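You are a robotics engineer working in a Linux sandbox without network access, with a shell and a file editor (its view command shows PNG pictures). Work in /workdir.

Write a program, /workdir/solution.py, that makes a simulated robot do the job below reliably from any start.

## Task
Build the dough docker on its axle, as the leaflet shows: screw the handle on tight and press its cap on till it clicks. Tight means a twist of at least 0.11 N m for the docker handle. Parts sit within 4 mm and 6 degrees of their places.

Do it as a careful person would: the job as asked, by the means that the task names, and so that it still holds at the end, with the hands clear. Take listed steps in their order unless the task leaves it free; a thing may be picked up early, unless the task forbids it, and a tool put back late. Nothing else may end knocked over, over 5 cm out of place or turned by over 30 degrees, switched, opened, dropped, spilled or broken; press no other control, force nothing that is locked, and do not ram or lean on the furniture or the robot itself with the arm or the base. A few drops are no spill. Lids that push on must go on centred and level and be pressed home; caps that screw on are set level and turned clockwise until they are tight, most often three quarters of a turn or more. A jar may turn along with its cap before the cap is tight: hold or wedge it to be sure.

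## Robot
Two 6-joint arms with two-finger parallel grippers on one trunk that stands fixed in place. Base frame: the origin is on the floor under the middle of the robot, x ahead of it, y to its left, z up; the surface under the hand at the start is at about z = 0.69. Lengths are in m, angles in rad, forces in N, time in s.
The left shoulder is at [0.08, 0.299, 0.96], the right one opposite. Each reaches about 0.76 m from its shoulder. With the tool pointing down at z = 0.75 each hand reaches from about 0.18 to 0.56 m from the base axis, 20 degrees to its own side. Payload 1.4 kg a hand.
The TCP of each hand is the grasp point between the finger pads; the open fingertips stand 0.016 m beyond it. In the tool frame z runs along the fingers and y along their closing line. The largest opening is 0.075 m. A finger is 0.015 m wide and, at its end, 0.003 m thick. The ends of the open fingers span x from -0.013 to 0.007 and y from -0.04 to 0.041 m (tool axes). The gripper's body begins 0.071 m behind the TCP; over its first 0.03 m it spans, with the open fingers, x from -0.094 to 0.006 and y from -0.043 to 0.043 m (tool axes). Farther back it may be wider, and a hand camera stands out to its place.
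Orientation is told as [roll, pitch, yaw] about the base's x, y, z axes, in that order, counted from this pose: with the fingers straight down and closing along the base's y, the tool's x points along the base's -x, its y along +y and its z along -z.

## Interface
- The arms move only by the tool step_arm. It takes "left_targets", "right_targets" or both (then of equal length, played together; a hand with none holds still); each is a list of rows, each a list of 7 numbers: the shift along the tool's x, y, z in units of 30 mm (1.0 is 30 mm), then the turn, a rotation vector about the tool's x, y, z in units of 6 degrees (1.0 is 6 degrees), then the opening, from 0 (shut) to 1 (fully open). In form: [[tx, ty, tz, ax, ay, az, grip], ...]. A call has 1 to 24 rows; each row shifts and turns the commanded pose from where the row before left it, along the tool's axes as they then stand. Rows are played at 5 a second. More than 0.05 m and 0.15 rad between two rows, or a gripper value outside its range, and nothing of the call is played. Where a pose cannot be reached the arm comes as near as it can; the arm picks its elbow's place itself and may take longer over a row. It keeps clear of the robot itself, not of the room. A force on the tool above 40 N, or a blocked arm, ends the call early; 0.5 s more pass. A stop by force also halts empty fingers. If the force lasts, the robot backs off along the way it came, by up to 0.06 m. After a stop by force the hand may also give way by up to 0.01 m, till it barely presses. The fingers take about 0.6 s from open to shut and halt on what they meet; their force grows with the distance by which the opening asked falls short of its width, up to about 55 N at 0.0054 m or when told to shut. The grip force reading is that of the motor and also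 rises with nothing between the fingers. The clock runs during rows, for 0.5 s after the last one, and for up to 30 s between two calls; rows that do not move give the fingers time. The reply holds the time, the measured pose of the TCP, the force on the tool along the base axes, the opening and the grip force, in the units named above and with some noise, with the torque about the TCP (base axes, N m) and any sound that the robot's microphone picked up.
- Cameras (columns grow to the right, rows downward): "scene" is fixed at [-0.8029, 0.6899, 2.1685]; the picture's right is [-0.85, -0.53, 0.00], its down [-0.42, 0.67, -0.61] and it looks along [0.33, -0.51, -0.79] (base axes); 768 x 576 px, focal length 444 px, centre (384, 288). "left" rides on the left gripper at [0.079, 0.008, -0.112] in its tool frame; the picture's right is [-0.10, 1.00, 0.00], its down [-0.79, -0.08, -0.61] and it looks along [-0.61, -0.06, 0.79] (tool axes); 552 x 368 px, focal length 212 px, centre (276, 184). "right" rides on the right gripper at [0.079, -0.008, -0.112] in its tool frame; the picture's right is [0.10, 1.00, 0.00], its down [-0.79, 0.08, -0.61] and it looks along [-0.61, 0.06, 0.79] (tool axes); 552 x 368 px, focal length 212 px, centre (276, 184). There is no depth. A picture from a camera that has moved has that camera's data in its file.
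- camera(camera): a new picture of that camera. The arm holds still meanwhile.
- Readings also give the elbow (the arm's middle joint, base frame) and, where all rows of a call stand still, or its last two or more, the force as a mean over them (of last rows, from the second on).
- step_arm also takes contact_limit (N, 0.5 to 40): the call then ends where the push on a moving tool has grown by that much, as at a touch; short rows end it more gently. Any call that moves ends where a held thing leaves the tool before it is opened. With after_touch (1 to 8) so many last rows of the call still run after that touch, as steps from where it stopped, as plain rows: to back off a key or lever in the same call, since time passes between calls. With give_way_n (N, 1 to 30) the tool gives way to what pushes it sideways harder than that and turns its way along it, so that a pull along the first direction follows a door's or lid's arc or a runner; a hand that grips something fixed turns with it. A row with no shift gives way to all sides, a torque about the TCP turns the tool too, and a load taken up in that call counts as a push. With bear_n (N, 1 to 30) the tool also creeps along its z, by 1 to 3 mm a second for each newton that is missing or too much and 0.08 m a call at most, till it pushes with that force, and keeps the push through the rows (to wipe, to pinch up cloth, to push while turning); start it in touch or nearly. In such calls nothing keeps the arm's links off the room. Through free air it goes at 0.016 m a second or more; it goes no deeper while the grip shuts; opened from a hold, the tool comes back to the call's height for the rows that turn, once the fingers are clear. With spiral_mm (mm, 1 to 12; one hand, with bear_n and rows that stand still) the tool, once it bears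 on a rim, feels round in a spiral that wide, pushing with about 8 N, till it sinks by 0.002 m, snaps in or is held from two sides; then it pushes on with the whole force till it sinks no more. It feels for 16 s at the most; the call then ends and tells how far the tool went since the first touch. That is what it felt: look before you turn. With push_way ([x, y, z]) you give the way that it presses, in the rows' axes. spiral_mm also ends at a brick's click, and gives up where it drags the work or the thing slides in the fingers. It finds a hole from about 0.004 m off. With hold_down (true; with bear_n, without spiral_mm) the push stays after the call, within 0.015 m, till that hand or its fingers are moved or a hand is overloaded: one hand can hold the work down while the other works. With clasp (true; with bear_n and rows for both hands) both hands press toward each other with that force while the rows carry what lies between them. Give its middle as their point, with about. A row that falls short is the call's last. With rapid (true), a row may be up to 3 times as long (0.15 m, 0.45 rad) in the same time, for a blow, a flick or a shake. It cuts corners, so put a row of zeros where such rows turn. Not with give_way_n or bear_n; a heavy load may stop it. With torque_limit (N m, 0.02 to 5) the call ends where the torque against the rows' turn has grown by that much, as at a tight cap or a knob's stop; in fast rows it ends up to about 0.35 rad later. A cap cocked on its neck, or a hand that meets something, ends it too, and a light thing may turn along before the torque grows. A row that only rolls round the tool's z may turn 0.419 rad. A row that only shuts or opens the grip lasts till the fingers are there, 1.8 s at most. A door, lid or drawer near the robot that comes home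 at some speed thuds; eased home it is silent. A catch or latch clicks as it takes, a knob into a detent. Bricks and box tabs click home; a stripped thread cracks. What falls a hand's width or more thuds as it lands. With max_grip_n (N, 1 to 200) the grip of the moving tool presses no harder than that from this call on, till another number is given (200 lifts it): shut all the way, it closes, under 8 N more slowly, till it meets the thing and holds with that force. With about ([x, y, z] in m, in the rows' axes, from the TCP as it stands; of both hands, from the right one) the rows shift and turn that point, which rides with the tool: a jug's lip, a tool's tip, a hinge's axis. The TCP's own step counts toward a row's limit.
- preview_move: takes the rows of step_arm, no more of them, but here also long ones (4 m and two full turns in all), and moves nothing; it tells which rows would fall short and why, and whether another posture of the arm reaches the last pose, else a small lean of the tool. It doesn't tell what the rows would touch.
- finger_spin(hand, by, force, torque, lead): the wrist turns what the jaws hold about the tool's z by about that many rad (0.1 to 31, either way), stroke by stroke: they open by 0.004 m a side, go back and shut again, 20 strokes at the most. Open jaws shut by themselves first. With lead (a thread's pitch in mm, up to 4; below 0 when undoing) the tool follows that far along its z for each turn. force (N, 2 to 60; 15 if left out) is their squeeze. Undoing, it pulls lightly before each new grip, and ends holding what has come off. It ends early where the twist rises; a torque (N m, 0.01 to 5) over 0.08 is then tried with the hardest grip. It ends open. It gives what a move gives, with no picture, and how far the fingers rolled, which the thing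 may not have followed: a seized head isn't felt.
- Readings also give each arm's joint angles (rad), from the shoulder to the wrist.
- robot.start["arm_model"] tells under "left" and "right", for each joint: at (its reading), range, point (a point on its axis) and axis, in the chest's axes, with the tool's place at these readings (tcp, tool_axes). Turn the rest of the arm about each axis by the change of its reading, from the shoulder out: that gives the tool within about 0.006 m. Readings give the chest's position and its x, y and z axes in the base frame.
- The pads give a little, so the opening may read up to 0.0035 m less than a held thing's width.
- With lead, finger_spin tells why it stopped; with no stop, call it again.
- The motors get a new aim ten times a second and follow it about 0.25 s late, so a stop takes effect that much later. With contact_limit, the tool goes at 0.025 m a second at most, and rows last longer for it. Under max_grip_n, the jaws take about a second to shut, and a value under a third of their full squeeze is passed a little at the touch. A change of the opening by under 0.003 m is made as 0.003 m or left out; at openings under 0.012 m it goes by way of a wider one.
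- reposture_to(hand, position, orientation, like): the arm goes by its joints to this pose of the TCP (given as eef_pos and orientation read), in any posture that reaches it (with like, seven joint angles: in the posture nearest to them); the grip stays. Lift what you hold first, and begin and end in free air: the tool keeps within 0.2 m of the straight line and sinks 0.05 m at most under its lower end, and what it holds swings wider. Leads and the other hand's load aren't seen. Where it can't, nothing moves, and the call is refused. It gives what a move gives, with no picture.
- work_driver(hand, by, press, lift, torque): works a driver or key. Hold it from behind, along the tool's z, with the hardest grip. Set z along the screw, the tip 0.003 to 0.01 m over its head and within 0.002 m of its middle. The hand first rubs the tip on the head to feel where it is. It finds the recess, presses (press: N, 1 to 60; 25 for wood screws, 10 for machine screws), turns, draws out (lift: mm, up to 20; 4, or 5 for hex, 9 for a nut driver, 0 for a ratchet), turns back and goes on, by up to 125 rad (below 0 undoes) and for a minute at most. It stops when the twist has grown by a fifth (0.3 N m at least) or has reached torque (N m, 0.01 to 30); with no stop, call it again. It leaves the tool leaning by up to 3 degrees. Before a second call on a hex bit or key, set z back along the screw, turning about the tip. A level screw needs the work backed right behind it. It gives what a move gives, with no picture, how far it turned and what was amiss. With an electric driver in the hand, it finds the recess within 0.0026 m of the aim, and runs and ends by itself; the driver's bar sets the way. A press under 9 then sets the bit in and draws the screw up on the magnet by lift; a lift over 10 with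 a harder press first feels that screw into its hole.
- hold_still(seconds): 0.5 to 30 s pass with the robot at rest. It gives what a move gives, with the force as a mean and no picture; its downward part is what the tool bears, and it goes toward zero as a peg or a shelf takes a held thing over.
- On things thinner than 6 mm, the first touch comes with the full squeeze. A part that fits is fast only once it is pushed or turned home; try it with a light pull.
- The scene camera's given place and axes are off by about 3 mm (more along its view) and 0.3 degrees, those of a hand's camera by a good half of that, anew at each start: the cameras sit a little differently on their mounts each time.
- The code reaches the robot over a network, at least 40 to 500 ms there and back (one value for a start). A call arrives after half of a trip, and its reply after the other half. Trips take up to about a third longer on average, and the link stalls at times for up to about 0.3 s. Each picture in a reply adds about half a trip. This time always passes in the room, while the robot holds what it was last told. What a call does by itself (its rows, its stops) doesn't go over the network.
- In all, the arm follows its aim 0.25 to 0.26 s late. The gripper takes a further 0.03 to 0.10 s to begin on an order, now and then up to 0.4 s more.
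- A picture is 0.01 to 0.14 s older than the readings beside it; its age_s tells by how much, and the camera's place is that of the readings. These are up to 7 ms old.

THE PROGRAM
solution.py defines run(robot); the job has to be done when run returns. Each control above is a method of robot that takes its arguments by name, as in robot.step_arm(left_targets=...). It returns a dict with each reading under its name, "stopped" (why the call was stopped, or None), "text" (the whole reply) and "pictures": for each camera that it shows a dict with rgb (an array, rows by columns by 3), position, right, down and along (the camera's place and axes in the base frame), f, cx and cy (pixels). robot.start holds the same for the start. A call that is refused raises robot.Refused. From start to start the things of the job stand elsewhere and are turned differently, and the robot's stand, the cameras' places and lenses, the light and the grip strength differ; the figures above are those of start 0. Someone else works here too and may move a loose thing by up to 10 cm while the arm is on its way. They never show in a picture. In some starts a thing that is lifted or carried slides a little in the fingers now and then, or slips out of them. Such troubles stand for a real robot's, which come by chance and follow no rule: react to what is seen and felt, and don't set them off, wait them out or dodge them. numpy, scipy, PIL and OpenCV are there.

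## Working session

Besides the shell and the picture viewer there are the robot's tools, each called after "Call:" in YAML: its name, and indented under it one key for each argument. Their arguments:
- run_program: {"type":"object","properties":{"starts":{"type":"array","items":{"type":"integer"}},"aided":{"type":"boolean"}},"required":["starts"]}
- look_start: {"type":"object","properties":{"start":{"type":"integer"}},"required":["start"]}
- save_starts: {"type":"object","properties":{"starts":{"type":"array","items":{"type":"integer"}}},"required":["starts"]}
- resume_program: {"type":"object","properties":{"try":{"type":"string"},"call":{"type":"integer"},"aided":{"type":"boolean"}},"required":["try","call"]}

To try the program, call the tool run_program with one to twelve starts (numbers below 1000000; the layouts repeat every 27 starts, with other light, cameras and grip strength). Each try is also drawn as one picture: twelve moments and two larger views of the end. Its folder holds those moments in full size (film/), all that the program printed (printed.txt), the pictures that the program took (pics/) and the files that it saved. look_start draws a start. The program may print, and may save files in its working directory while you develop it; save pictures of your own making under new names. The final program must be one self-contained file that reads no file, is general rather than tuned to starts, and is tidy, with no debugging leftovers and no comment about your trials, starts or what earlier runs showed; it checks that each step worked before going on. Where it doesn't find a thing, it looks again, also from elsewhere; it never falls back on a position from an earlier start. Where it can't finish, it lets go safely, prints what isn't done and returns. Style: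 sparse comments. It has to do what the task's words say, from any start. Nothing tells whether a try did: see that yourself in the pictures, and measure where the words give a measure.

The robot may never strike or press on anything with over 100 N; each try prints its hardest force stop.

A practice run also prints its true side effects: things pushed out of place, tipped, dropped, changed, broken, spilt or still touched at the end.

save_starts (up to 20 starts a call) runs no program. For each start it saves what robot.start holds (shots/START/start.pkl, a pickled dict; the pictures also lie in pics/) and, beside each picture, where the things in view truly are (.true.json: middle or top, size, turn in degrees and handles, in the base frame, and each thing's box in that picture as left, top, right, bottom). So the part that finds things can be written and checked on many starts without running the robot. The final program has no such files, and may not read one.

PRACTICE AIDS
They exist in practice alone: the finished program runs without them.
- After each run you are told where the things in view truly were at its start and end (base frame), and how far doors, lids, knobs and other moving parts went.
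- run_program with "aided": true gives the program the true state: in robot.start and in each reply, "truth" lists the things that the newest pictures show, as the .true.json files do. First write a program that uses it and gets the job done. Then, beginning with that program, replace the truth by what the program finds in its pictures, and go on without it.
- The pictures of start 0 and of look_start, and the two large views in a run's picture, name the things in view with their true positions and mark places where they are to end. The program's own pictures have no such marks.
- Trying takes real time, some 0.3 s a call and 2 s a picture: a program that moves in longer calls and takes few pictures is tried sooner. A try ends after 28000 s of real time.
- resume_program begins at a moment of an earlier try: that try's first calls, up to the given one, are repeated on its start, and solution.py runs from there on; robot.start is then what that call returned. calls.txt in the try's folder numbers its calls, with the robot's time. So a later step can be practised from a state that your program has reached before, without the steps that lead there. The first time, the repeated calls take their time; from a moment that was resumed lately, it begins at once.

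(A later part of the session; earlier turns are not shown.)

```bash
cd /workdir; sed -n 1,520p dev/job.py
```

```text
STACK = ['flange'] + ['wheel', 'spacer'] * 6 + ['wheel', 'flange']
# Opening that the fingers read round each thing, and where it lies between them.
WIDTHS = {'wheel': 0.0328, 'flange': 0.0385, 'spacer': 0.0248, 'cap': 0.0245, 'handle': 0.0253}
PINCH, CLASP = np.array([0.0005, 0, 0.0135]), np.array([-0.004, 0, 0.0])
PERIODS = {'wheel': PIN_PITCH, 'handle': np.pi / 2, 'mounted': np.pi / 2}
SEATED, CROWN = TIP - 0.007, SHOULDER + 0.07
FINGERTIPS, TWIST = np.array([0.003, 0, 0.017]), 0.18
# How far off the axis a thing rests on its rim.
RIMS = {'flange': 0.011, 'handle': 0.0075, 'cap': 0.0045}
LIFT = 0.055 * UP
ROOMY, SNUG, TIGHT, BARELY = 0.016, 0.011, 0.007, 0.003


def half(kind):
    return 0.035 if kind == 'handle' else SHAPES[kind][2] / 2


def radius_of(kind):
    return 0.018 if kind == 'handle' else reach_of(kind)


def opening(kind):
    return {'wheel': 0.0405, 'cap': 0.047, 'handle': 0.052}.get(kind) or WIDTHS[kind] + 0.013


def grip_point(kind, on_side=False):
    return CLASP if kind == 'handle' and not on_side else PINCH


def snap(kind, yaw, spin):
    """The nearest yaw at which the fingers meet a wheel between its pins, or the handle on its flats."""
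    if kind not in PERIODS:
        return yaw
    return yaw + wrap(spin + (kind == 'wheel') * PIN_PITCH / 2 - yaw, PERIODS[kind])


def hook(mark, way):
    """Where the shut fingertips go, from a thing's middle, to move it this way: behind it, or at its bore's back edge."""
    way, normal = way / norm(way), mark.up[:, 2]
    if mark.on_side:
        return -0.022 * way + 0.45 * radius_of(mark.kind) * UP
    if mark.kind == 'cap':
        return -0.026 * way - 0.001 * UP
    return half(mark.kind) * normal - (0.002 if normal[2] > 0.99 else 0.004) * (way - normal * (way @ normal))


class Held:
    """A thing in the fingers: its middle and axes in the tool's frame, with its x along the hand's heading."""

    def __init__(self, kind, p, axes):
        self.kind, self.p, self.axes, self.first, self.upturned = kind, p, axes, None, False

    def balls(self):
        ends = (-0.02, 0.02) if self.kind == 'handle' else (0.0,)
        return np.array([[*(self.p + z * self.axes[:, 2]), radius_of(self.kind)] for z in ends])

    def hull(self):
        return self.p + circle(radius_of(self.kind) + 0.003, (-half(self.kind) - 0.002, half(self.kind) + 0.002)) @ self.axes.T

    def lean(self):
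        return np.arctan2(-self.axes[0, 2], -self.axes[2, 2])

    def safe_lean(self):
        return np.clip(self.lean(), *((-0.8, 0.85) if self.kind == 'handle' else (-0.65, 0.72)))

    def carry(self, p, yaw):
        """The tool pose that holds the thing level at p, as far as the hand can lean."""
        R = rot([0, 0, yaw]) @ self.axes.T @ rot([0, self.lean() - self.safe_lean(), 0])
        return p - R @ self.p, R


class Eyes:
    """Finds the things and keeps the map of them up to date."""

    SURVEY = [(0.35, 0.27, 1.0, 0, 0.15), (0.1, 0.36, 0.99, 0.4, 0.4), (-0.3, 0.25, 0.98, -0.3, 0.05), (-0.45, 0.36, 0.99, 0.4, 0.4),
              (-0.85, 0.3, 1.0, -0.2, 0.2), (-0.8, 0.4, 1.0, 0.5, 0.45), (-0.4, 0.33, 0.99, -0.6, 0.35)]

    def __init__(self, arms, room):
        self.arms, self.room, self.map = arms, room, Map(arms)
        self.tip, self.top, self.last = None, COLLAR, None

    def axis(self, z):
        return np.r_[self.tip.p[:2], z]

    def tumbled(self, kind):
        return any(kind in arm.dropped for arm in self.arms)

    def solid(self, picture, mark, turning=False):
        shown = picture.shows(mark.p) and norm(mark.p - picture.p) < 0.5
        for reach in (0.008, 0.025)[:shown * (1 if mark.hits else 2)]:
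            find = Outline(picture, mark.kind, mark.p, mark.up, reach, mark.spin, turning)
            self.note('   solid', mark.kind, find.misfit, find.uv - picture.pixels(mark.p))  #D
            if find.misfit < (0.5 if mark.kind in PERIODS else 0.42):
                return [find]
        return []

    def look(self, arm, target=None, most=6):
        """Take a picture, fit the map to it and return what it shows of each mark."""
        picture = arm.shoot()
        finds, block = [], self.room.block
        if arm.held:
            self.inspect(arm, picture)
            picture.hide(picture.tcp + arm.held.hull() @ picture.tool.T)
        if self.tip:
            finds += self.solid(picture, self.tip, self.tip is target)
            if self.tip.kind == 'mounted':
                picture.hide(self.axis(0) + circle(0.02, (SHOULDER, CROWN + 0.012)))
            if self.top > COLLAR:
                picture.hide(self.axis(0) + circle(PIN_RADIUS + 0.003, (COLLAR - 0.002, self.top + 0.002)))
            finds += self.solid(picture, block)
            picture.hide(self.axis(0) + circle(0.008, (BLOCK, TIP + 0.002)))
            picture.hide(block.p + square(0.039, 0.001, (0.001, -0.043)) @ rot([0, 0, block.spin]).T)
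        for mark in self.map.marks:
            if mark.here and (mark.kind == 'handle' or mark.on_side):
                finds += self.solid(picture, mark, mark is target)
                if mark.kind in SHAPES:
                    picture.hide(mark.p + circle(radius_of(mark.kind), (-0.015, 0.015)))
        parts, aimed = find_parts(picture, most, target.p if target else None), None
        if target and target.kind in SHAPES and not target.on_side:
            find = Find(picture, target.kind, target.p, target.up, reach=0.009)
            rivals = [f for f in parts if norm(f.p - find.p) < 0.02]
            self.note('   target', find.misfit, find.misfit < 5 and (find.plausible(0.88), find.uv - picture.pixels(target.p)))  #D
            if find.plausible(0.88 if rivals else 1.0):
                parts, aimed = [find] + [f for f in parts if f not in rivals], find
        finds += [f for f in parts if self.tip or f.misfit < 0.64]
        pairs, shown = self.map.match(picture, finds), {}
        for i, find in enumerate(finds):
            if i not in pairs and find is aimed and find.misfit < 0.7:
                shown[target], target.spin = find, find.spin
                self.note('   unmatched target')  #D
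            elif i not in pairs and find in parts and find.misfit < 0.64 and not self.stray(find):
                pairs[i] = self.map.add(find.kind, find.p)
                self.note('   new', find.kind, find.p, find.misfit)  #D
        for i, mark in pairs.items():
            shown[mark] = finds[i]
            self.map.record(picture, mark, finds[i])
        self.map.keep(picture)
        self.note('look', arm.side, len(finds), len(pairs), picture.error.std() if pairs else '')  #D
        return shown

    def stray(self, find):
        """Whether a find is more likely a dark patch beyond the board."""
        return bool(self.tip) and self.room.inland(find.p) < (0.015 if find.kind == 'cap' else -0.005)

    def inspect(self, arm, picture):
        """Measure how the thing lies in the fingers now."""
        held, p, R = arm.held, picture.tcp, picture.tool
        if held.upturned or held.kind == 'cap' and norm(p + R @ held.p - self.axis(CROWN)) < 0.025:
            return
        if held.kind == 'handle':
            start, axes = held.first or (held.p, held.axes)
            find = Outline(picture, 'handle', p + R @ start, R @ axes, 0.02, hinge=R[:, 1])
        else:
            find = Find(picture, held.kind, p + R @ held.p, R @ held.axes, spin=PIN_PITCH / 2)
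        self.note('   held', find.misfit, ((find.p - p) @ R - held.p) @ held.axes * 1e3, turn_of(held.axes.T @ R.T @ find.up)[1], find.spin, 'w', arm.width, self.truth(find.p))  #D
        if find.misfit > 0.93:
            return
        held.p, held.axes = (find.p - p) @ R, R.T @ find.up
        if held.kind == 'wheel':
            held.axes = held.axes @ rot([0, 0, wrap(find.spin - PIN_PITCH / 2, PIN_PITCH)])
        held.first = held.first or (held.p, held.axes)
        if held.kind in STACK and find.misfit < 0.85:
            # A held part lies midway between the fingers, which tells where they are before the camera.
            held.p[1] /= 2
            arm.middle += held.p[1]
            self.note('   middle', arm.side, arm.middle * 1e3)  #D
            picture.place()

    def stacked(self, arm, kind):
        """Whether this part now lies on top of the stack."""
        picture, top = arm.shoot(), self.top + 2 * half(kind)
        if 'spacer' in (kind, self.last):
            rings = [ring[ring @ (picture.p - self.axis(top)) > 0] for ring in (circle(0.009, [0], 24), circle(0.0125, [0], 24) - 0.003 * UP)]
            blue = max(np.mean(picture.warmth_at(self.axis(top if kind == 'spacer' else self.top) + ring) < BLUE) for ring in rings[:1 + (kind == 'spacer')])
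            self.note('stacked', kind, blue, self.truth(self.axis(top - half(kind))))  #D
            return (blue > 0.4) == (kind == 'spacer')
        picture.hide(self.axis(0) + circle(0.0055, (top, TIP)))
        find = Find(picture, kind, self.axis(top - half(kind)), reach=0.003)
        self.note('stacked', kind, find.misfit, (find.p - self.tip.p)[:2] * 1e3, self.truth(self.axis(top - half(kind))))  #D
        return find.misfit < 0.88 and norm((find.p - self.tip.p)[:2]) < 0.005

    def mounted(self, arm, bottom):
        """Whether the handle stands on the axle; from now on it marks the axis."""
        old = self.tip
        self.tip = self.map.add('mounted', self.axis(bottom + 0.035), (0.003, 0.003, 0.001))
        old.here = False
        if self.tip in self.look(arm, self.tip):
            self.room.posts['axle'] = (self.tip.p, 0.018, CROWN + 0.005)
            return True
        self.tip.here, self.tip, old.here = False, old, True
        return False

    def survey(self):
        first = len(self.map.pictures)
        skew = np.random.default_rng(first).uniform(-0.25, 0.25) if first else 0.0
        for arm in self.arms:
            self.room.travel(arm, np.r_[arm.q[0], Room.TUCKED, 1.57, 0])
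            self.room.park(arm)
        for arm, side in zip(self.arms, (1, -1)):
            for way, out, z, turn, lean in self.SURVEY:
                q = arm.solve(np.r_[(arm.base + out * heading(side * way + skew))[:2], z], tool(side * (way + turn), lean))
                if q is not None:
                    self.room.travel(arm, q)
                    self.look(arm, most=40)
            self.room.park(arm)
        self.map.adjust(2)
        pictures = self.map.pictures[first:]
        block = self.locate(pictures, 'block', *scan(pictures, 'rod', BLOCK, circle(0.03, [0], 6)))
        self.tip = block and self.locate(pictures, 'tip', np.r_[block.p[:2], TIP], 1.0)
        if not self.tip:
            raise Trouble('the axle was not found')
        self.room.block = block
        self.room.posts['axle'] = (self.tip.p, 0.012, TIP)
        for mark in filter(self.stray, self.map.marks):
            mark.here = False
        self.find_handle(pictures)

    def locate(self, pictures, kind, p, score, up=np.eye(3), spin=0.0):
        """A new mark for a solid, if the pictures agree on it."""
        finds = [(picture, Outline(picture, kind, p, up, 0.008, spin, kind != 'tip'))
                 for picture in pictures if score > 0.05 and picture.shows(p) and norm(p - picture.p) < 0.55]
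        self.note('locate', kind, p, score, [(round(float(f.misfit), 2), *map(float, (f.p - p)[:2].round(3))) for _, f in finds])  #D
        finds = [(picture, f) for picture, f in finds if f.misfit < (0.5 if kind == 'handle' else 0.42)]
        if len(finds) < 2:
            return None
        mark = self.map.add(kind, p)
        for picture, find in finds:
            self.map.record(picture, mark, find)
        mark.up, mark.spin = up, spin + np.angle(sum(np.exp(4j * (f.spin - spin)) for _, f in finds)) / 4
        self.map.adjust(3)
        return mark

    def taken(self):
        return [(m.p, 0.06 if m.kind == 'block' else 0.022) for m in self.map.marks if m.here]

    def find_handle(self, pictures):
        mark = self.locate(pictures, 'handle', *scan(pictures, 'handle', BOARD + 0.035, np.outer([-0.025, 0, 0.02], UP), self.taken()))
        if mark:
            self.room.posts['handle'] = (mark.p, 0.018, BOARD + 0.07)

    def find_on_side(self, pictures, kind):
        """Mark a part that stands on its rim, or the handle where it lies; its metal foot tells which way round."""
        high, tries = WIDTHS[kind] / 2, []
        for spin in np.arange(12 if kind == 'handle' else 6) * np.pi / 6:
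            plain = 0.9 * high * UP - 0.033 * heading(spin) * (kind == 'handle')
            p, score = scan(pictures, kind, BOARD + high, circle(0.05, [-high], 12), self.taken(), rot([0, 0, spin]) @ ON_SIDE, plain)
            tries.append((p, score * (self.room.inland(p) > 0), ON_SIDE, spin))
        mark = self.locate(pictures, kind, *max(tries, key=lambda t: t[1]))
        if mark: self.note('   on side', kind, mark.p, np.degrees(mark.spin), self.truth(mark.p))  #D
        if mark and kind == 'handle':
            self.room.posts['handle'] = (mark.p, 0.037, BOARD + 2 * high)

    def hollow(self, p):
        """Whether the last picture shows the recess of a cap that lies at p."""
        picture = self.map.pictures[-1]
        inner, outer = [np.median(picture.colour_at(p + circle(radius, [half('cap')]))) + 3 for radius in (0.003, 0.0102)]
        self.note('   hollow', inner, outer, self.truth(p))  #D
        return inner < 0.77 * outer

    def find_tipped(self, picture):
        """Mark a wheel that hangs over the board's rim, if the picture shows one."""
        block, best = self.room.block, (0.64, None)
        for k in range(4):
            out, along = heading(block.spin + k * np.pi / 2), heading(block.spin + (k + 1) * np.pi / 2)
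            (depth, length), up = np.roll(BOARD_HALF, k), rot(0.43 * along)
            for p in np.r_[block.p[:2], BOARD + 0.001] + (depth + 0.01) * out + np.outer(np.arange(-length, length, 0.024), along):
                distance = norm(picture.p - p)
                if picture.shows(p) and distance < 0.36 and (picture.p - p) @ up[:, 2] > 0.1 * distance and self.room.fixed(p[None]) > 0.025:
                    find = Find(picture, 'wheel', p, up, reach=0.013)
                    if find.plausible(0.82) and abs(find.p[2] - p[2]) < 0.008 and all(
                            norm(m.p - find.p) > 0.03 for m in self.map.marks if m.here):
                        best = min(best, (find.misfit - 0.3 * np.log(find.colour.sum() / find.ground.sum()), find), key=lambda b: b[0])
        if best[1]:
            self.note('   tipped', best[0], best[1].p, self.truth(best[1].p))  #D
            p = np.r_[best[1].p[:2], np.clip(best[1].p[2] + 0.001, BOARD - 0.005, BOARD + 0.003)]
            self.map.add('wheel', p, (0.006, 0.006, 0.002)).up = best[1].up

    def view(self, arm, p, turn=0.0):
        """Look at a place from near by, if this arm can."""
        for distance, lean, aside in itertools.product((0.25, 0.35), (0.15, 0.3, 0.45, 0.6), (turn, turn + 0.5, turn - 0.5)):
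            yaw = bearing(arm, p) + aside
            R = tool(yaw, lean)
            q = arm.solve(p - distance * tool(yaw, lean + 0.3)[:, 2] - R @ arm.eye, R)
            if arm.ease(q) > ROOMY and q[0] < 1.1 and self.room.clearance(arm, q, but=['arm']) > 0.025:
                self.room.park(self.arms[arm is self.arms[0]])
                self.room.travel(arm, q)
                self.look(arm, most=40)
                return True
        return False

    def search(self, kind, count, near, thorough=False):
        """Look round, beginning near this place, until the map holds so many of a kind; False if it never does."""
        block = self.room.block
        places = [np.r_[block.p[:2], BOARD] + rot([0, 0, block.spin]) @ [x, y, 0] for x in (-0.1, 0.13) for y in (-0.35, -0.14, 0.14, 0.35)]
        places = [np.r_[near[:2], BOARD]] + sorted(places, key=lambda p: norm(p - near))
        for p, turn in [*itertools.product(places, (0.4, -0.4)), *itertools.product(places, (1.1, -1.1) * thorough)]:
            if len(self.map.of(kind)) >= count:
                break
            self.note('search', kind, p)  #D
            if not any(self.view(arm, p, turn) for arm in sorted(self.arms, key=lambda a: norm(p - a.base))):
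                continue
            if kind == 'handle':
                self.find_handle(self.map.pictures[-3:])
            if kind == 'wheel' and len(self.map.of(kind)) < count:
                self.find_tipped(self.map.pictures[-1])
            elif len(self.map.of(kind)) < count and (thorough or self.tumbled(kind)):
                self.find_on_side(self.map.pictures[-3:], kind)
        return len(self.map.of(kind)) >= count

    def forget(self, mark):
        mark.here = False
        self.room.posts.pop(mark.kind, None)


class Job:
    """The steps of the leaflet. The left hand builds; either hand brings things within its reach."""

    def __init__(self, robot):
        self.left, self.right = self.arms = [Arm(robot, 'left'), Arm(robot, 'right')]
        self.room = Room(self.arms)
        self.eyes = Eyes(self.arms, self.room)
        self.map, self.staged, self.lost = self.eyes.map, None, []
        self.misses, self.shortfall, self.turned, self.clicks = [], 0.07, 0.0, 0
        self.todo = [f'thread a {kind}' for kind in STACK] + ['set the handle on', 'tighten it', 'press the cap on']
        self.due = Counter(['handle', 'cap'] + STACK)
        self.note = self.eyes.note = robot.note  #D
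        self.eyes.truth = self.truth = robot.truth_near  #D

    def trace(self, arm, what):  #D
        self.note(what, ' '.join(arm.trace)); arm.trace = []  #D
  #D
    def leeway(self, arm, mark, R, tips=None):
        """How much room the open hand has round a thing, or the shut hand with its tips so far from it, and straight up."""
        kind, shut = mark.kind, tips is not None
        p, width = (mark.p + tips - R @ FINGERTIPS, 0.001) if shut else (mark.p - R @ grip_point(kind, mark.on_side), opening(kind))
        low = arm.solve(p, R)
        high = None if low is None else arm.solve(p + LIFT, R, low)
        if high is None:
            return -1.0
        but = ['arm', 'handle'] if kind == 'handle' else ['arm']
        (gap, heights), (upper, _) = [self.room.gaps(arm, q, width, but) for q in (low, high)]
        balls = hand_balls(width)
        gap, centres = np.minimum(gap, upper), p + balls[:, :3] @ R.T
        for other in self.map.marks:
            if other.here and other is not mark and other.kind in SHAPES:
                beside = norm(centres[:, :2] - other.p[:2]) - reach_of(other.kind)
                gap[:len(balls)] = np.minimum(gap[:len(balls)], outside(beside, centres[:, 2] - BOARD - 0.012) - balls[:, 3] + 0.004)
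        gap[:6] += 0.008
        top = mark.p + half(kind) * UP
        sight = self.room.fixed(top + np.outer(np.linspace(0.3, 1, 14) ** 2, p + R @ arm.eye + 0.02 * shut * UP - top), ['handle'])
        sweep = arm.sweep(low)
        gap = min(gap.min(), heights[6:len(balls)].min() + 0.008, sight.min() + 0.007, arm.ease(low), arm.ease(high),
                  max(0.027 - 0.012 * abs(sweep[1]), 0.012), 0.022)
        if kind == 'wheel' and not shut:
            gap = min(gap, max(0.0645 - 0.05 * norm(sweep[:2]), 0.008))
        misses = sum(a is arm and norm(at - mark.p) < 0.02 and norm(turn_of(axes.T @ R)) < 0.3 for a, at, axes in self.misses)
        return gap * 0.7 ** misses if gap > 0 else gap

    def stance(self, arm, mark, lean):
        """The most room for taking a thing at this lean, and the yaw that gives it."""
        best, ahead = (-1.0, None), bearing(arm, mark.p)
        if norm((mark.p - arm.base)[:2]) < 0.55 + 0.15 * lean:
            for yaw in dict.fromkeys(round(snap(mark.kind, ahead + 0.16 * k, mark.spin), 4) for k in sorted(range(-12, 13), key=abs)):
                if not mark.on_side or np.cos(yaw - mark.spin) * np.sign(lean) < -0.9:
                    best = max(best, (self.leeway(arm, mark, tool(yaw, lean)), yaw), key=lambda b: b[0])
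                if best[0] > 0.02:
                    break
        return best

    def grips(self, mark):
        """The arms and leans with which a thing may be taken, the handiest first; a steep lean lets the hand turn it up."""
        left, right, lean = self.left, self.right, self.lean_for(mark.kind)
        if mark.upturned or mark.on_side and mark.kind == 'handle':
            return [(arm, lean) for lean in ((0.7,) if mark.upturned else (0.7, -0.65, 0.6, -0.55)) for arm in self.arms]
        options = [(left, lean), (left, lean + 0.1), (right, 0.35), (left, 0.3), (right, 0.5), (left, 0.6), (right, 0.25),
                   (right, 0.6), (left, 0.7), (right, 0.7)]
        if mark.kind != 'wheel':
            options += [(arm, back) for back in (0.15, 0.0, -0.25, -0.45, -0.6) for arm in self.arms]
        return options if mark.up[2, 2] > 0.99 else []

    def plan(self, mark):
        """The room there is for taking a thing, and with which arm, yaw and lean."""
        best = (-1.0,)
        for arm, lean in self.grips(mark):
            gap, yaw = self.stance(arm, mark, lean)
            best = max(best, (gap, arm, yaw, lean), key=lambda b: b[0])
            if gap > ROOMY:
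                break
        self.note('plan', mark.kind, mark.p, best[0], best[1:] and (best[1].side, *map(float, best[2:])))  #D
        return best

    def over_axle(self, held):
        """A yaw at which the left hand can do its work on the axle with this grip, or None."""
        arm, eyes = self.left, self.eyes
        if not 0.2 < held.lean() < 0.72:
            return None
        ahead = bearing(arm, eyes.tip.p)
        if held.kind == 'handle':
            yaws, turns, heights = ahead + np.pi / 4 + np.array([0, -0.15, 0.15, -0.3]), (0.15, -0.8, -1.75), (TIP + 0.06, TIP + 0.02)
        else:
            yaws = [snap('wheel', ahead - 0.25, self.room.block.spin) + k * PIN_PITCH for k in (0, 1, -1)]
            turns, heights = (0,), (TIP + 0.1, TIP + 0.05) if held.kind == 'cap' else (TIP + 0.035, TIP - 0.065)
        for yaw in yaws:
            postures = (arm.solve(*held.carry(eyes.axis(z), yaw + turn)) for z in heights for turn in turns)
            if all(arm.ease(q) > 0.012 and self.room.gaps(arm, q, 0.06, ['arm', 'axle', 'stack'])[0].min() > 0.012 for q in postures):
                return yaw
        return None

    def lean_for(self, kind):
        for lean in (0.38, 0.45, 0.52, 0.59):
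            if self.over_axle(Held(kind, grip_point(kind), tool(0, lean - self.shortfall).T)) is not None:
                return lean
        return 0.65

    def sight(self, arm, mark, touch=None):
        """Where the thing lies as seen from the hand; a touch counts unless a finger may have met the thing instead."""
        find = self.eyes.look(arm, mark).get(mark)
        if not find:
            self.eyes.forget(mark)
            self.lost.append((mark.kind, mark.p))
            raise Trouble(f'the {mark.kind} is not where it was')
        excess = 0.0
        if touch and abs(self.offset(arm, mark.p)[1]) < 0.005:
            self.note('touch', touch.excess()[0] * 1e3)  #D
            excess = self.map.feel(touch)
        return self.map.pictures[-1].hit(find.uv, mark.p[2] + excess)

    def offset(self, arm, p):
        """How far the fingers are ahead of a place, to its left and above it."""
        return (arm.place_of(PINCH) - p) @ rot([0, 0, arm.yaw()])

    def land(self, arm, p, floor, above, within, steep=True):
        """Set the fingertips down on what stands this high at a place."""
        tip = arm.fingertip()
        free = arm.lower(PINCH, np.r_[p[:2], floor + (arm.place_of(PINCH) - arm.place_of(tip))[2]], above, within, steep)
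        self.trace(arm, 'land')  #D
        self.note('landed', self.offset(arm, p) * 1e3, 'tip %.1f' % (1e3 * (arm.place_of(tip)[2] - floor)), arm.force, self.truth(p))  #D
        return None if free else Touch(arm, tip, floor)

    def straddle(self, arm, mark, p):
        """Set the open fingers on the board either side of a thing: the touch tells the height, a look the place."""
        touch = self.land(arm, p, BOARD, 0.012, 0.002)
        for slack in () if mark.on_side else (0.002, 0.0035, 0.005):
            p = self.sight(arm, mark, touch)
            (ahead, aside, _), high = self.offset(arm, p), arm.place_of(arm.fingertip())[2] - BOARD
            self.note('seen', self.offset(arm, p) * 1e3, high * 1e3)  #D
            if abs(ahead) < slack and abs(aside) < 0.003 and high < 0.0016:
                break
            touch = self.land(arm, p, BOARD, 0.005 if abs(aside) < 0.004 else 0.012, 0.001)
        return p

    def wedge(self, arm, mark, p):
        """Feel for a wheel's top, then set the fingertips between its pins, which show where to aim from then on."""
        touch, floor = self.land(arm, p, BOARD + 0.009, 0.008, 0.002), BOARD + 0.0042
        arm.centre(PINCH, arm.place_of(PINCH), 0.0045, 1)
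        arm.jaws(opening('wheel'))
        p, shift = self.sight(arm, mark, touch), 0.0
        for retry in (0.0015, -0.001, 0.003, 0.0):
            aim = p + rot([0, 0, arm.yaw()]) @ [arm.bite + shift, -0.003 * arm.sweep(arm.q)[1], 0]
            self.land(arm, aim, floor, 0.008, 0.001, steep=False)
            p = self.sight(arm, mark)
            (ahead, aside, _), high = self.offset(arm, p), arm.place_of(arm.fingertip())[2] - floor
            self.note('seen', self.offset(arm, p) * 1e3, high * 1e3, 'aim', (arm.bite + shift) * 1e3)  #D
            if abs(ahead - 0.0015) < 0.004 and abs(aside) < 0.003 and high < 0.0008:
                arm.bite += 0.4 * (ahead - 0.0013 - arm.bite)
                break
            if high < 0.0028:
                shift = retry
        return p

    def flank(self, arm, mark, _):
        """Bring the open fingers round the handle."""
        R = arm.pose()[1]
        arm.glide(self.sight(arm, mark) - R @ CLASP, R, step=0.005)
        p = self.sight(arm, mark)
        arm.centre(CLASP, p)
        return p

    def approach(self, mark, arm, R, p, width):
        """Bring the hand over p for a try at a thing; planning shuns that pose from now on, unless the try works."""
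        self.misses.append((arm, mark.p.copy(), R))
        mark.failures += 1
        self.room.park(self.arms[arm is self.left])
        arm.grip = width / OPENING
        self.room.travel(arm, arm.solve(p + LIFT, R))

    def pick(self, mark, arm, yaw, lean):
        kind, R, point = mark.kind, tool(yaw, lean), grip_point(mark.kind, mark.on_side)
        self.approach(mark, arm, R, mark.p - R @ point, 0.018 if kind == 'wheel' else opening(kind))
        p = self.sight(arm, mark)
        if kind == 'cap' and self.eyes.tumbled(kind) and not mark.upturned and self.eyes.hollow(p):
            mark.upturned = True
            raise Trouble('the cap lies upside down')
        R = tool(snap(kind, yaw, mark.spin), lean)
        arm.move(p - R @ point + 0.022 * UP, R, step=0.006)
        p = (self.flank if point is CLASP else self.wedge if kind == 'wheel' else self.straddle)(arm, mark, p)
        if point is PINCH and arm.place_of(arm.fingertip())[2] > BOARD + 0.007:
            raise Trouble(f'the fingers do not get down beside the {kind}')
        arm.jaws(0, max_grip_n=35)
        self.note('shut', arm.width, (arm.place_of(point) - p) * 1e3, arm.force)  #D
        if abs(arm.width - WIDTHS[kind]) > 0.002:
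            raise Trouble(f'the {kind} was not gripped well')
        self.eyes.forget(mark)
        self.misses.pop()
        at, R = arm.pose()
        tip = -np.sign(lean) * np.pi / 2 * (mark.on_side or mark.upturned)
        arm.held = Held(kind, (p - at) @ R * [1, 0, 1], R.T @ rot([0, 0, arm.yaw()]) @ rot([0, tip, 0]))
        arm.held.upturned = mark.upturned
        self.rise(arm)
        self.eyes.look(arm)

    def rise(self, arm, lift=LIFT):
        """Take the hand straight up, or else up and back toward its shoulder."""
        p, R = arm.pose()
        goals = [p + lift - back * heading(bearing(arm, p)) for back in (0, 0.004, 0.01, 0.02)]
        arm.move(next((goal for goal in goals if arm.line(goal, R)), goals[0]), R)

    def spare(self, kind, places):
```

```bash
cd /workdir; sed -n 520,964p dev/job.py
```

```text
    def spare(self, kind, places):
        """How far a thing's edge would be from the block, the other things and the board's rim at these places."""
        x, y, _ = self.room.local(places).T
        gaps = [outside(np.abs(x) - 0.038, np.abs(y) - 0.038), self.room.inland(places)]
        gaps += [norm((places - m.p)[:, :2]) - radius_of(m.kind) for m in self.map.marks if m.here and m.kind in WIDTHS]
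        return np.min(gaps, 0) - radius_of(kind)

    def havens(self, mark):
        """Near places to which a thing can slide straight and where a hand can take it well."""
        kind, lean, found, angles = mark.kind, self.lean_for(mark.kind), 0, np.arange(12) * np.pi / 6
        if mark.on_side:
            angles = [mark.spin] if mark is self.staged else [mark.spin, mark.spin + np.pi]
        for distance in (0.04, 0.06, 0.09, 0.12, 0.15, 0.18):
            for angle in angles:
                way = np.r_[mark.p[:2], BOARD + half(kind)] + np.outer(np.linspace(0, distance, 12), heading(angle))
                spare, spot = self.spare(kind, way), Mark(kind, way[-1], (0.01, 0.01, 2e-4))
                spot.spin = mark.spin
                if spare[-1] > 0.015 and spare.min() > min(spare[0], 0.005) - 0.001 and any(
                        self.stance(arm, spot, lean)[0] > 0.02 for arm, lean in ((self.left, lean), (self.right, 0.35))):
                    found += 1
                    yield spot
            if found > 3:
                break

    def slide_plan(self, mark):
        """The room there is for sliding a thing to a better place, and with which arm and tool axes, and where to."""
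        poses, mark.here = [], False
        leans, rolls = (-0.65, -0.35, 0, 0.2, 0.45, 0.7), (0, 0.3, -0.3, 0.6, -0.6)
        for arm, turn, lean, roll in itertools.product(self.arms, np.arange(-8, 9) * 0.3, leans, rolls):
            R = tool(bearing(arm, mark.p) + turn, lean, roll)
            gap = self.leeway(arm, mark, R, half(mark.kind) * UP) if norm((mark.p - arm.base)[:2]) < 0.7 else -1.0
            poses.append((gap, 0.001 * abs(turn) + 0.004 * abs(roll) + 0.004 * abs(lean - 0.4), arm, R))
        plans = [(-1.0, -1.0)]
        for spot in self.havens(mark):
            way = spot.p - mark.p if not mark.on_side else (spot.p - mark.p) * [1, 1, 0]
            for _, cost, arm, R in sorted(poses, key=lambda pose: pose[1] - pose[0])[:25]:
                gap = min(self.leeway(arm, mark, R, hook(mark, way) + share * way) for share in (0, 0.5, 1))
                plans.append((gap - cost - 0.05 * norm(way) + 0.003 * R[:, 0] @ way / norm(way), gap, arm, R, way))
        mark.here = True
        return max(plans, key=lambda plan: plan[0])[1:]

    def dip(self, arm, mark, p, tips):
        """Set the shut fingertips into a part's bore, or else on its top right behind that."""
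        for _ in range(3):
            arm.lower(FINGERTIPS, p + tips, 0.008, 0.0015)
            self.trace(arm, 'hook')  #D
            self.note('hooked', (arm.place_of(FINGERTIPS) - p - tips) * 1e3, arm.force, self.truth(p))  #D
            find = (arm.place_of(FINGERTIPS) - p - tips) @ mark.up[:, 2] > -0.0025 and self.eyes.look(arm, mark).get(mark)
            if not find:
                break
            at, picture = arm.place_of(FINGERTIPS) - tips, self.map.pictures[-1]
            ray = picture.rays(find.uv)
            p = picture.p + ray * ((at - picture.p) @ mark.up[:, 2]) / (ray @ mark.up[:, 2])
            self.note('hooked seen', (at - p) * 1e3)  #D
            if norm(at - p) < 0.0028:
                break

    def slide(self, mark, arm, R, way):
        """Draw a thing along with the shut fingertips in its bore; push the cap before them, and what stands on its rim over."""
        tips = hook(mark, way)
        self.approach(mark, arm, R, mark.p + tips - R @ FINGERTIPS, 0.0)
        arm.move(self.sight(arm, mark) + tips - R @ FINGERTIPS + 0.022 * UP, R, step=0.006)
        p = self.sight(arm, mark)
        if mark.kind == 'cap' or mark.on_side:
            arm.glide(p + tips - R @ FINGERTIPS, R, step=0.004)
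            self.note('hooked', (arm.place_of(FINGERTIPS) - p - tips) * 1e3, arm.force, self.truth(p))  #D
            arm.shoot()  #D
            arm.glide(p + tips * [0.7, 0.7, 1] + way - R @ FINGERTIPS, R, step=0.004)
        else:
            self.dip(arm, mark, p, tips)
            at, R = arm.pose()
            arm.glide(at + way, R, step=0.004, pressing=True, bear_n=2, push_way=[float(x) for x in -R[2]])
            arm.restart()
        self.eyes.forget(mark)
        self.lost.append((mark.kind, p + way))
        self.note('drawn', (arm.place_of(FINGERTIPS) - p - way - tips) * 1e3, arm.force)  #D
        arm.shoot()  #D
        self.rise(arm)
        self.eyes.look(arm)
        self.note('slid', self.truth(p + way))  #D

    def free_spot(self, arm):
        """A mark on the board where this hand can set its load down and the left can take it well; and the yaw for that."""
        held, block = arm.held, self.room.block
        grid = np.mgrid[-0.15:0.151:0.02, -0.38:0.381:0.02, 0:1].reshape(3, -1).T @ rot([0, 0, block.spin]).T
        spots = grid + np.r_[block.p[:2], BOARD + half(held.kind)]
        for mark in self.map.marks:
            if mark.here and mark is not self.eyes.tip:
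                spots = spots[norm((spots - mark.p)[:, :2]) > radius_of(held.kind) + (0.08 if mark is block else radius_of(mark.kind) + 0.022)]
        reaches = ((arm, 0.42 + 0.25 * min(held.lean(), 0), 1.1), (self.left, 0.42, 1.0))
        cost = 0.3 * norm(spots - arm.pose()[0]) + sum(w * np.abs(norm((spots - a.base)[:, :2]) - r) for a, r, w in reaches)
        if self.staged:
            cost -= norm(spots - self.staged.p) < 0.012
        best, lean = (TIGHT, None), self.lean_for(held.kind)
        for p in spots[np.argsort(cost)][:120]:
            mark = Mark(held.kind, p, (0.004, 0.004, 2e-4))
            mark.spin = snap(held.kind, 0, 0) + bearing(self.left, p)
            gap, yaw = self.stance(arm, mark, held.safe_lean())
            if gap > best[0]:
                best = max(best, (min(gap, self.stance(self.left, mark, lean)[0]), (mark, yaw)), key=lambda b: b[0])
            if best[0] > 0.02:
                break
        if not best[1]:
            raise Trouble('no free place to set a thing down')
        self.note('put', best[1][0].p, best[1][1], best[0])  #D
        return best[1]

    def put(self, arm):
        held = arm.held
        mark, yaw = self.free_spot(arm)
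        self.room.park(self.arms[arm is self.left])
        self.room.travel(arm, arm.solve(*held.carry(mark.p + LIFT, yaw)))
        self.eyes.look(arm)
        arm.glide(*held.carry(mark.p + 0.01 * UP, yaw), step=0.006)
        arm.sink(held.p, mark.p[2] - 0.01)
        self.trace(arm, 'set')  #D
        if held.upturned:
            mark.p[2], mark.up, mark.spin = BOARD + radius_of(held.kind), ON_SIDE, yaw
        self.staged = self.map.add(held.kind, np.r_[arm.place_of(held.p)[:2], mark.p[2]], mark.spread)
        self.staged.up, self.staged.spin = mark.up, mark.spin
        arm.release(opening(held.kind))
        self.rise(arm)
        if held.kind == 'handle':
            self.room.posts['handle'] = (self.staged.p, 0.018, BOARD + 0.07)
        self.sight(arm, self.staged)

    def recount(self):
        """Look for what has gone missing."""
        while self.lost:
            kind, place = self.lost.pop()
            self.eyes.search(kind, self.due[kind], place)

    def choose(self, marks):
        """The best of these things to take, with its plan; None where one had to be slid to a better place first."""
        marks = sorted(marks, key=lambda m: (m.failures, m is not self.staged, m.hits < 3, norm(m.p - self.eyes.tip.p)))
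        best = (-1.0,)
        for mark in marks:
            gap, *plan = self.plan(mark)
            best = max(best, (gap, mark, *plan), key=lambda b: b[0])
            if gap > ROOMY:
                break
        for mark in marks:
            if best[0] < SNUG and mark.kind in SHAPES:
                gap, *plan = self.slide_plan(mark)
                self.note('slide plan', mark.p, gap, plan and (plan[0].side, plan[1][:, 2], plan[2]))  #D
                if gap > max(best[0], BARELY):
                    self.slide(mark, *plan)
                    return None
        if best[0] < BARELY:
            raise Trouble(f'a {marks[0].kind} cannot be reached')
        return best[1:]

    def clear_block(self):
        """While the axle is bare, move away what could not be taken well beside a full one."""
        tip, posts = self.eyes.tip, self.room.posts
        for _ in range(5):
            self.recount()
            posts['stack'] = (tip.p, PIN_RADIUS, CROWN)
            known = [m for kind, count in self.due.items() for m in sorted(self.map.of(kind), key=lambda m: -m.hits)[:count]]
            cramped = [m for m in known if norm((m.p - tip.p)[:2]) < 0.1 and self.plan(m)[0] < SNUG]
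            del posts['stack']
            if not cramped:
                break
            plan = self.choose(cramped)
            if plan:
                self.pick(*plan)
                self.put(plan[1])

    def fetch(self, kind):
        """Get a thing of this kind into the left hand; returns the yaw for the work on the axle."""
        for _ in range(5):
            self.recount()
            if not self.eyes.search(kind, 1, self.eyes.tip.p, thorough=True):
                raise Trouble(f'no {kind} was found')
            plan = self.choose(self.map.of(kind))
            if not plan:
                continue
            _, arm, _, lean = plan
            self.pick(*plan)
            yaw = self.over_axle(arm.held) if arm is self.left else None
            if yaw is not None:
                return yaw
            if arm is self.left and arm.held.lean() < lean == self.lean_for(kind):
                self.shortfall += 0.03
            self.put(arm)
        raise Trouble(f'the {kind} could not be brought to the axle')

    def hover(self, yaw, top, aside):
        """Hold the thing over the axle, so far ahead and to the left of it, with its underside just over this height."""
        arm, eyes, held = self.left, self.eyes, self.left.held
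        low, shift = top + half(held.kind) + 0.006, rot([0, 0, yaw]) @ np.r_[aside, 0]
        if norm(arm.place_of(held.p) - eyes.axis(low)) > 0.04:
            self.room.travel(arm, arm.solve(*held.carry(eyes.axis(low + 0.025), yaw)))
        else:
            self.rise(arm, 0.008 * UP)
            arm.move(*held.carry(eyes.axis(low + 0.025), yaw))
        eyes.look(arm)
        arm.move(*held.carry(eyes.axis(low) + shift, yaw), step=0.005)
        eyes.look(arm)
        aim = eyes.axis(top + half(held.kind)) + shift
        arm.centre(held.p, aim, 0.006)
        self.note('hover', aside, eyes.tip.p, self.truth(eyes.axis(0.81)))  #D
        return aim

    def gauge(self, yaw, top):
        """Rest the held thing's rim on top of the axle; returns the height that the model gives for its underside there."""
        arm, held = self.left, self.left.held
        if arm.sink(held.p, self.hover(yaw, top, (0, RIMS[held.kind]))[2] - 0.009):
            self.map.loosen(self.eyes.tip)
            raise Trouble('the top of the axle was not felt')
        self.trace(arm, 'gauge')  #D
        touch = Touch(arm, held.p - half(held.kind) * held.axes[:, 2], top)
        self.note('gauged', touch.excess()[0] * 1e3)  #D
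        if held.kind == 'flange':
            self.map.feel(touch)
        return top + touch.excess()[0]

    def mate(self, yaw, top, depth):
        """Slip the held thing over the top of the axle, at least this deep."""
        arm = self.left
        for aside in ((0, 0), (0.0025, 0), (-0.0025, 0), (0, 0.002), (0, -0.002), (0.005, 0), (-0.005, 0)):
            aim = self.hover(yaw, top, aside) - depth * UP
            free = arm.sink(arm.held.p, aim[2])
            self.trace(arm, 'mate')  #D
            if free:
                return aim
        self.map.loosen(self.eyes.tip)
        raise Trouble(f'the {arm.held.kind} does not go on')

    def grasp(self, kind):
        """How the left hand means to hold a thing."""
        return Held(kind, grip_point(kind), tool(0, self.lean_for(kind)).T)

    def facing(self, grip):
        yaw = self.over_axle(grip)
        if yaw is None:
            raise Trouble('the hand cannot work on the axle')
        return yaw

    def watch(self, kind, z, turn=0.0):
        """Have the empty left hand stand just before the axle at this height."""
        arm, grip = self.left, self.grasp(kind)
        off = arm.place_of(grip.p) - self.eyes.axis(z)
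        if turn or abs(norm(off[:2]) - 0.05) > 0.015 or abs(off[2]) > 0.02:
            yaw = self.facing(grip) + turn
            self.room.park(self.right)
            self.room.travel(arm, arm.solve(*grip.carry(self.eyes.axis(z) - 0.05 * heading(yaw), yaw)))

    def thread(self, yaw):
        """Put the held part over the tip and take it down as far as the hand can follow."""
        arm, held, eyes = self.left, self.left.held, self.eyes
        if eyes.top == COLLAR:
            self.gauge(yaw, TIP)
        aim = np.r_[self.mate(yaw, TIP, 0.01)[:2], max(eyes.top + half(held.kind) + 0.006, TIP - 0.062)]
        R = arm.pose()[1]
        arm.glide(aim - R @ held.p, R, step=0.004, pressing=True)
        self.note('lower', aim[2], (arm.place_of(held.p) - aim) * 1e3, arm.force)  #D

    def threaded(self, kind, sure):
        eyes = self.eyes
        self.watch(kind, max(eyes.top + 0.025, TIP - 0.047))
        seen, known = eyes.stacked(self.left, kind), len(self.map.of(kind))
        if not (sure and seen) and (eyes.search(kind, max(known + 1, self.due[kind]), eyes.tip.p) or not (sure or seen)):
            return False
        eyes.top, eyes.last = eyes.top + 2 * half(kind), kind
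        self.room.posts['stack'] = (eyes.tip.p, PIN_RADIUS, eyes.top)
        return True

    def swing(self, grip, z, yaw, **options):
        """Take the hand round the axle to this yaw; False where the twist stops it."""
        arm = self.left
        path, start = [arm.q], arm.yaw()
        for turn in np.linspace(0, wrap(yaw - start), int(abs(wrap(yaw - start)) / 0.09) + 2)[1:]:
            path.append(arm.solve(*grip.carry(self.eyes.axis(z), start + turn), path[-1]))
            if path[-1] is None:
                raise Trouble('the hand cannot go round the axle')
        return arm.follow(path[1:], rest=2, **options)

    def seat_handle(self, yaw):
        arm = self.left
        aim = self.mate(yaw, self.gauge(yaw, TIP), 0.004)
        arm.sink(arm.held.p, aim[2] - 0.008)
        self.trace(arm, 'seat')  #D
        self.swing(arm.held, arm.place_of(arm.held.p)[2] - 0.001, yaw - np.pi / 2, pressing=True, torque_limit=TWIST)
        self.note('first stroke', arm.place_of(arm.held.p), arm.yaw(), arm.force, arm.torque)  #D

    def seated(self, kind, _, bottom=SEATED):
        for turn in (0.0, -0.8, -1.4):
            with suppress(Trouble):
                self.watch(kind, bottom + 0.05, turn)
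            if self.eyes.mounted(self.left, bottom):
                self.note('seated', self.eyes.tip.p, self.eyes.tip.spin, self.truth(self.eyes.tip.p))  #D
                return True
        return False

    def tighten(self):
        arm, eyes, grip = self.left, self.eyes, self.grasp('handle')
        first, z, stops = self.facing(grip), SEATED + 0.034, 0
        yaw = snap('handle', first - np.pi / 4 + 0.15, eyes.tip.spin)
        p, R = grip.carry(eyes.axis(z), yaw)
        arm.grip = opening('handle') / OPENING
        self.room.travel(arm, arm.solve(p - 0.05 * heading(yaw) + 0.015 * UP, R))
        arm.move(p, R)
        for _ in range(40):
            arm.centre(CLASP, eyes.axis(z), within=0.003)
            arm.jaws(0, max_grip_n=35)
            if abs(arm.width - WIDTHS['handle']) > 0.003:
                raise Trouble('the handle was not gripped well')
            start = arm.yaw()
            free = self.swing(grip, z, min(first - np.pi / 2, start - 0.3), pressing=True, torque_limit=TWIST)
            self.turned += start - arm.yaw()
            deep = self.turned > 6 * np.pi
            stops = stops * deep if free else stops + 1
            self.note('stroke', start, arm.yaw(), stops, (arm.place_of(CLASP) - eyes.axis(z)) * 1e3, arm.width, arm.force, arm.torque)  #D
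            arm.release(opening('handle'))
            if stops >= (2 if deep else 4):
                return
            self.swing(grip, z, snap('handle', first - np.pi / 4 + 0.15, arm.yaw()))
        raise Trouble('the handle does not get tight')

    def seat_cap(self, yaw):
        arm = self.left
        self.clicks = arm.clicks
        try:
            self.mate(yaw, self.gauge(yaw, CROWN), 0.003)
            arm.push(15)
        except Trouble:
            if arm.clicks == self.clicks:
                raise
        self.note('pushed', arm.clicks - self.clicks, arm.place_of(PINCH), arm.force)  #D

    def capped(self, kind, _):
        """Whether the cap has clicked, if need be under a harder push of the fingertips."""
        arm, eyes = self.left, self.eyes
        tips = Held(kind, FINGERTIPS, self.grasp(kind).axes)
        self.room.posts['axle'] = (eyes.tip.p, 0.018, CROWN + 0.006)
        arm.shoot(); self.note('cap', self.truth(self.eyes.axis(CROWN)))  #D
        for force in (15, 19, 23):
            if arm.clicks > self.clicks:
                break
            p, R = tips.carry(eyes.axis(CROWN + 0.012), self.facing(tips))
            arm.grip = 0.0
            self.room.travel(arm, arm.solve(p + 0.02 * UP, R))
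            eyes.look(arm)
            arm.move(p, R, step=0.005)
            arm.centre(FINGERTIPS, eyes.axis(CROWN + 0.004), 0.006)
            arm.push(force)
            self.note('pressed', arm.clicks - self.clicks, arm.place_of(FINGERTIPS), arm.force)  #D
            arm.move(p + 0.02 * UP, R)
        return arm.clicks > self.clicks

    def recover(self):
        """Get both hands empty and into free air."""
        for arm in self.arms:
            p, R = arm.pose()
            close = self.eyes.tip and norm((p - self.eyes.tip.p)[:2]) < 0.035
            if arm.held:
                clear = self.room.posts['axle'][2] + half(arm.held.kind) + 0.025 if close else BOARD + half(arm.held.kind) + 0.04
                if p[2] < clear:
                    self.rise(arm, (clear + 0.013 - p[2]) * UP)
                self.put(arm)
            elif close:
                if arm.grip < 0.01:
                    arm.release(0.052)
                arm.move(p - 0.05 * heading(arm.yaw()) + 0.015 * UP, R)
            elif p[2] < BOARD + 0.06:
                arm.release(arm.width + 0.008 if arm.grip < 0.01 and arm.width > 0.01 else max(arm.width, 0.015))
                self.rise(arm)

    def attempt(self, step, *what):
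        """Free the hands and do a step, again where it goes wrong."""
        for _ in range(8):
            try:
                self.recover()
                return step(*what)
            except Trouble as trouble:
                self.note('TROUBLE', trouble)  #D
                last = trouble
                if isinstance(trouble, Dropped):
                    self.lost.append((trouble.kind, trouble.place))
        raise last

    def bring(self, kind, place):
        """Fetch a thing, place it on the axle and let go; False where it slips out there before that."""
        yaw = self.fetch(kind)
        try:
            place(yaw)
        except Dropped as trouble:
            if norm((trouble.place - self.eyes.tip.p)[:2]) > 0.04:
                raise
            self.note('DROPPED', trouble, self.left.place_of(PINCH))  #D
            return False
        self.left.release(opening(kind))
        return True

    def fit(self, kind, place, check):
        for _ in range(4):
            if self.attempt(check, kind, self.attempt(self.bring, kind, place)):
                self.due[kind] -= 1
                self.todo.pop(0)
                return
            self.note('TROUBLE check failed', kind)  #D
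            self.lost.append((kind, self.eyes.tip.p))
        raise Trouble(f'the {kind} does not stay on the axle')

    def build(self):
        self.attempt(self.eyes.survey)
        for m in self.map.marks: self.note('mark', m.kind, m.hits, m.p, m.spin, self.truth(m.p))  #D
        self.lost += [(kind, self.eyes.tip.p) for kind in self.due]
        with suppress(Trouble):
            self.attempt(self.clear_block)
        self.note('CLEARED')  #D
        for kind in STACK:
            self.fit(kind, self.thread, self.threaded)
        self.fit('handle', self.seat_handle, self.seated)
        self.attempt(self.tighten)
        if not self.attempt(self.seated, 'handle', True, SHOULDER):
            raise Trouble('the handle is not seen on the axle')
        self.todo.pop(0)
        self.fit('cap', self.seat_cap, self.capped)

    def retire(self):
        """Set down what is held and take both hands away."""
        for arm in self.arms:
            try:
                self.attempt(self.room.park, arm)
            except Trouble:
                if arm.held:
                    arm.sink(arm.held.p, BOARD - 0.01)
                    arm.release(OPENING)
                self.attempt(self.room.park, arm)


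def run(robot):
    robot = Rec(robot)  #D
    job = Job(robot)
    for stage in (job.build, job.retire):
        try:
            stage()
        except Trouble as trouble:
            print(f'Stopped: {trouble}.')
        except Exception:  #D
            import traceback; robot.note(traceback.format_exc()); print('CRASH')  #D
    print('Not done: ' + ', '.join(job.todo) + '.' if job.todo else 'The docker is built.')
    robot.note('END', job.todo); robot.save(); print(' ' * 2500)  #D
```

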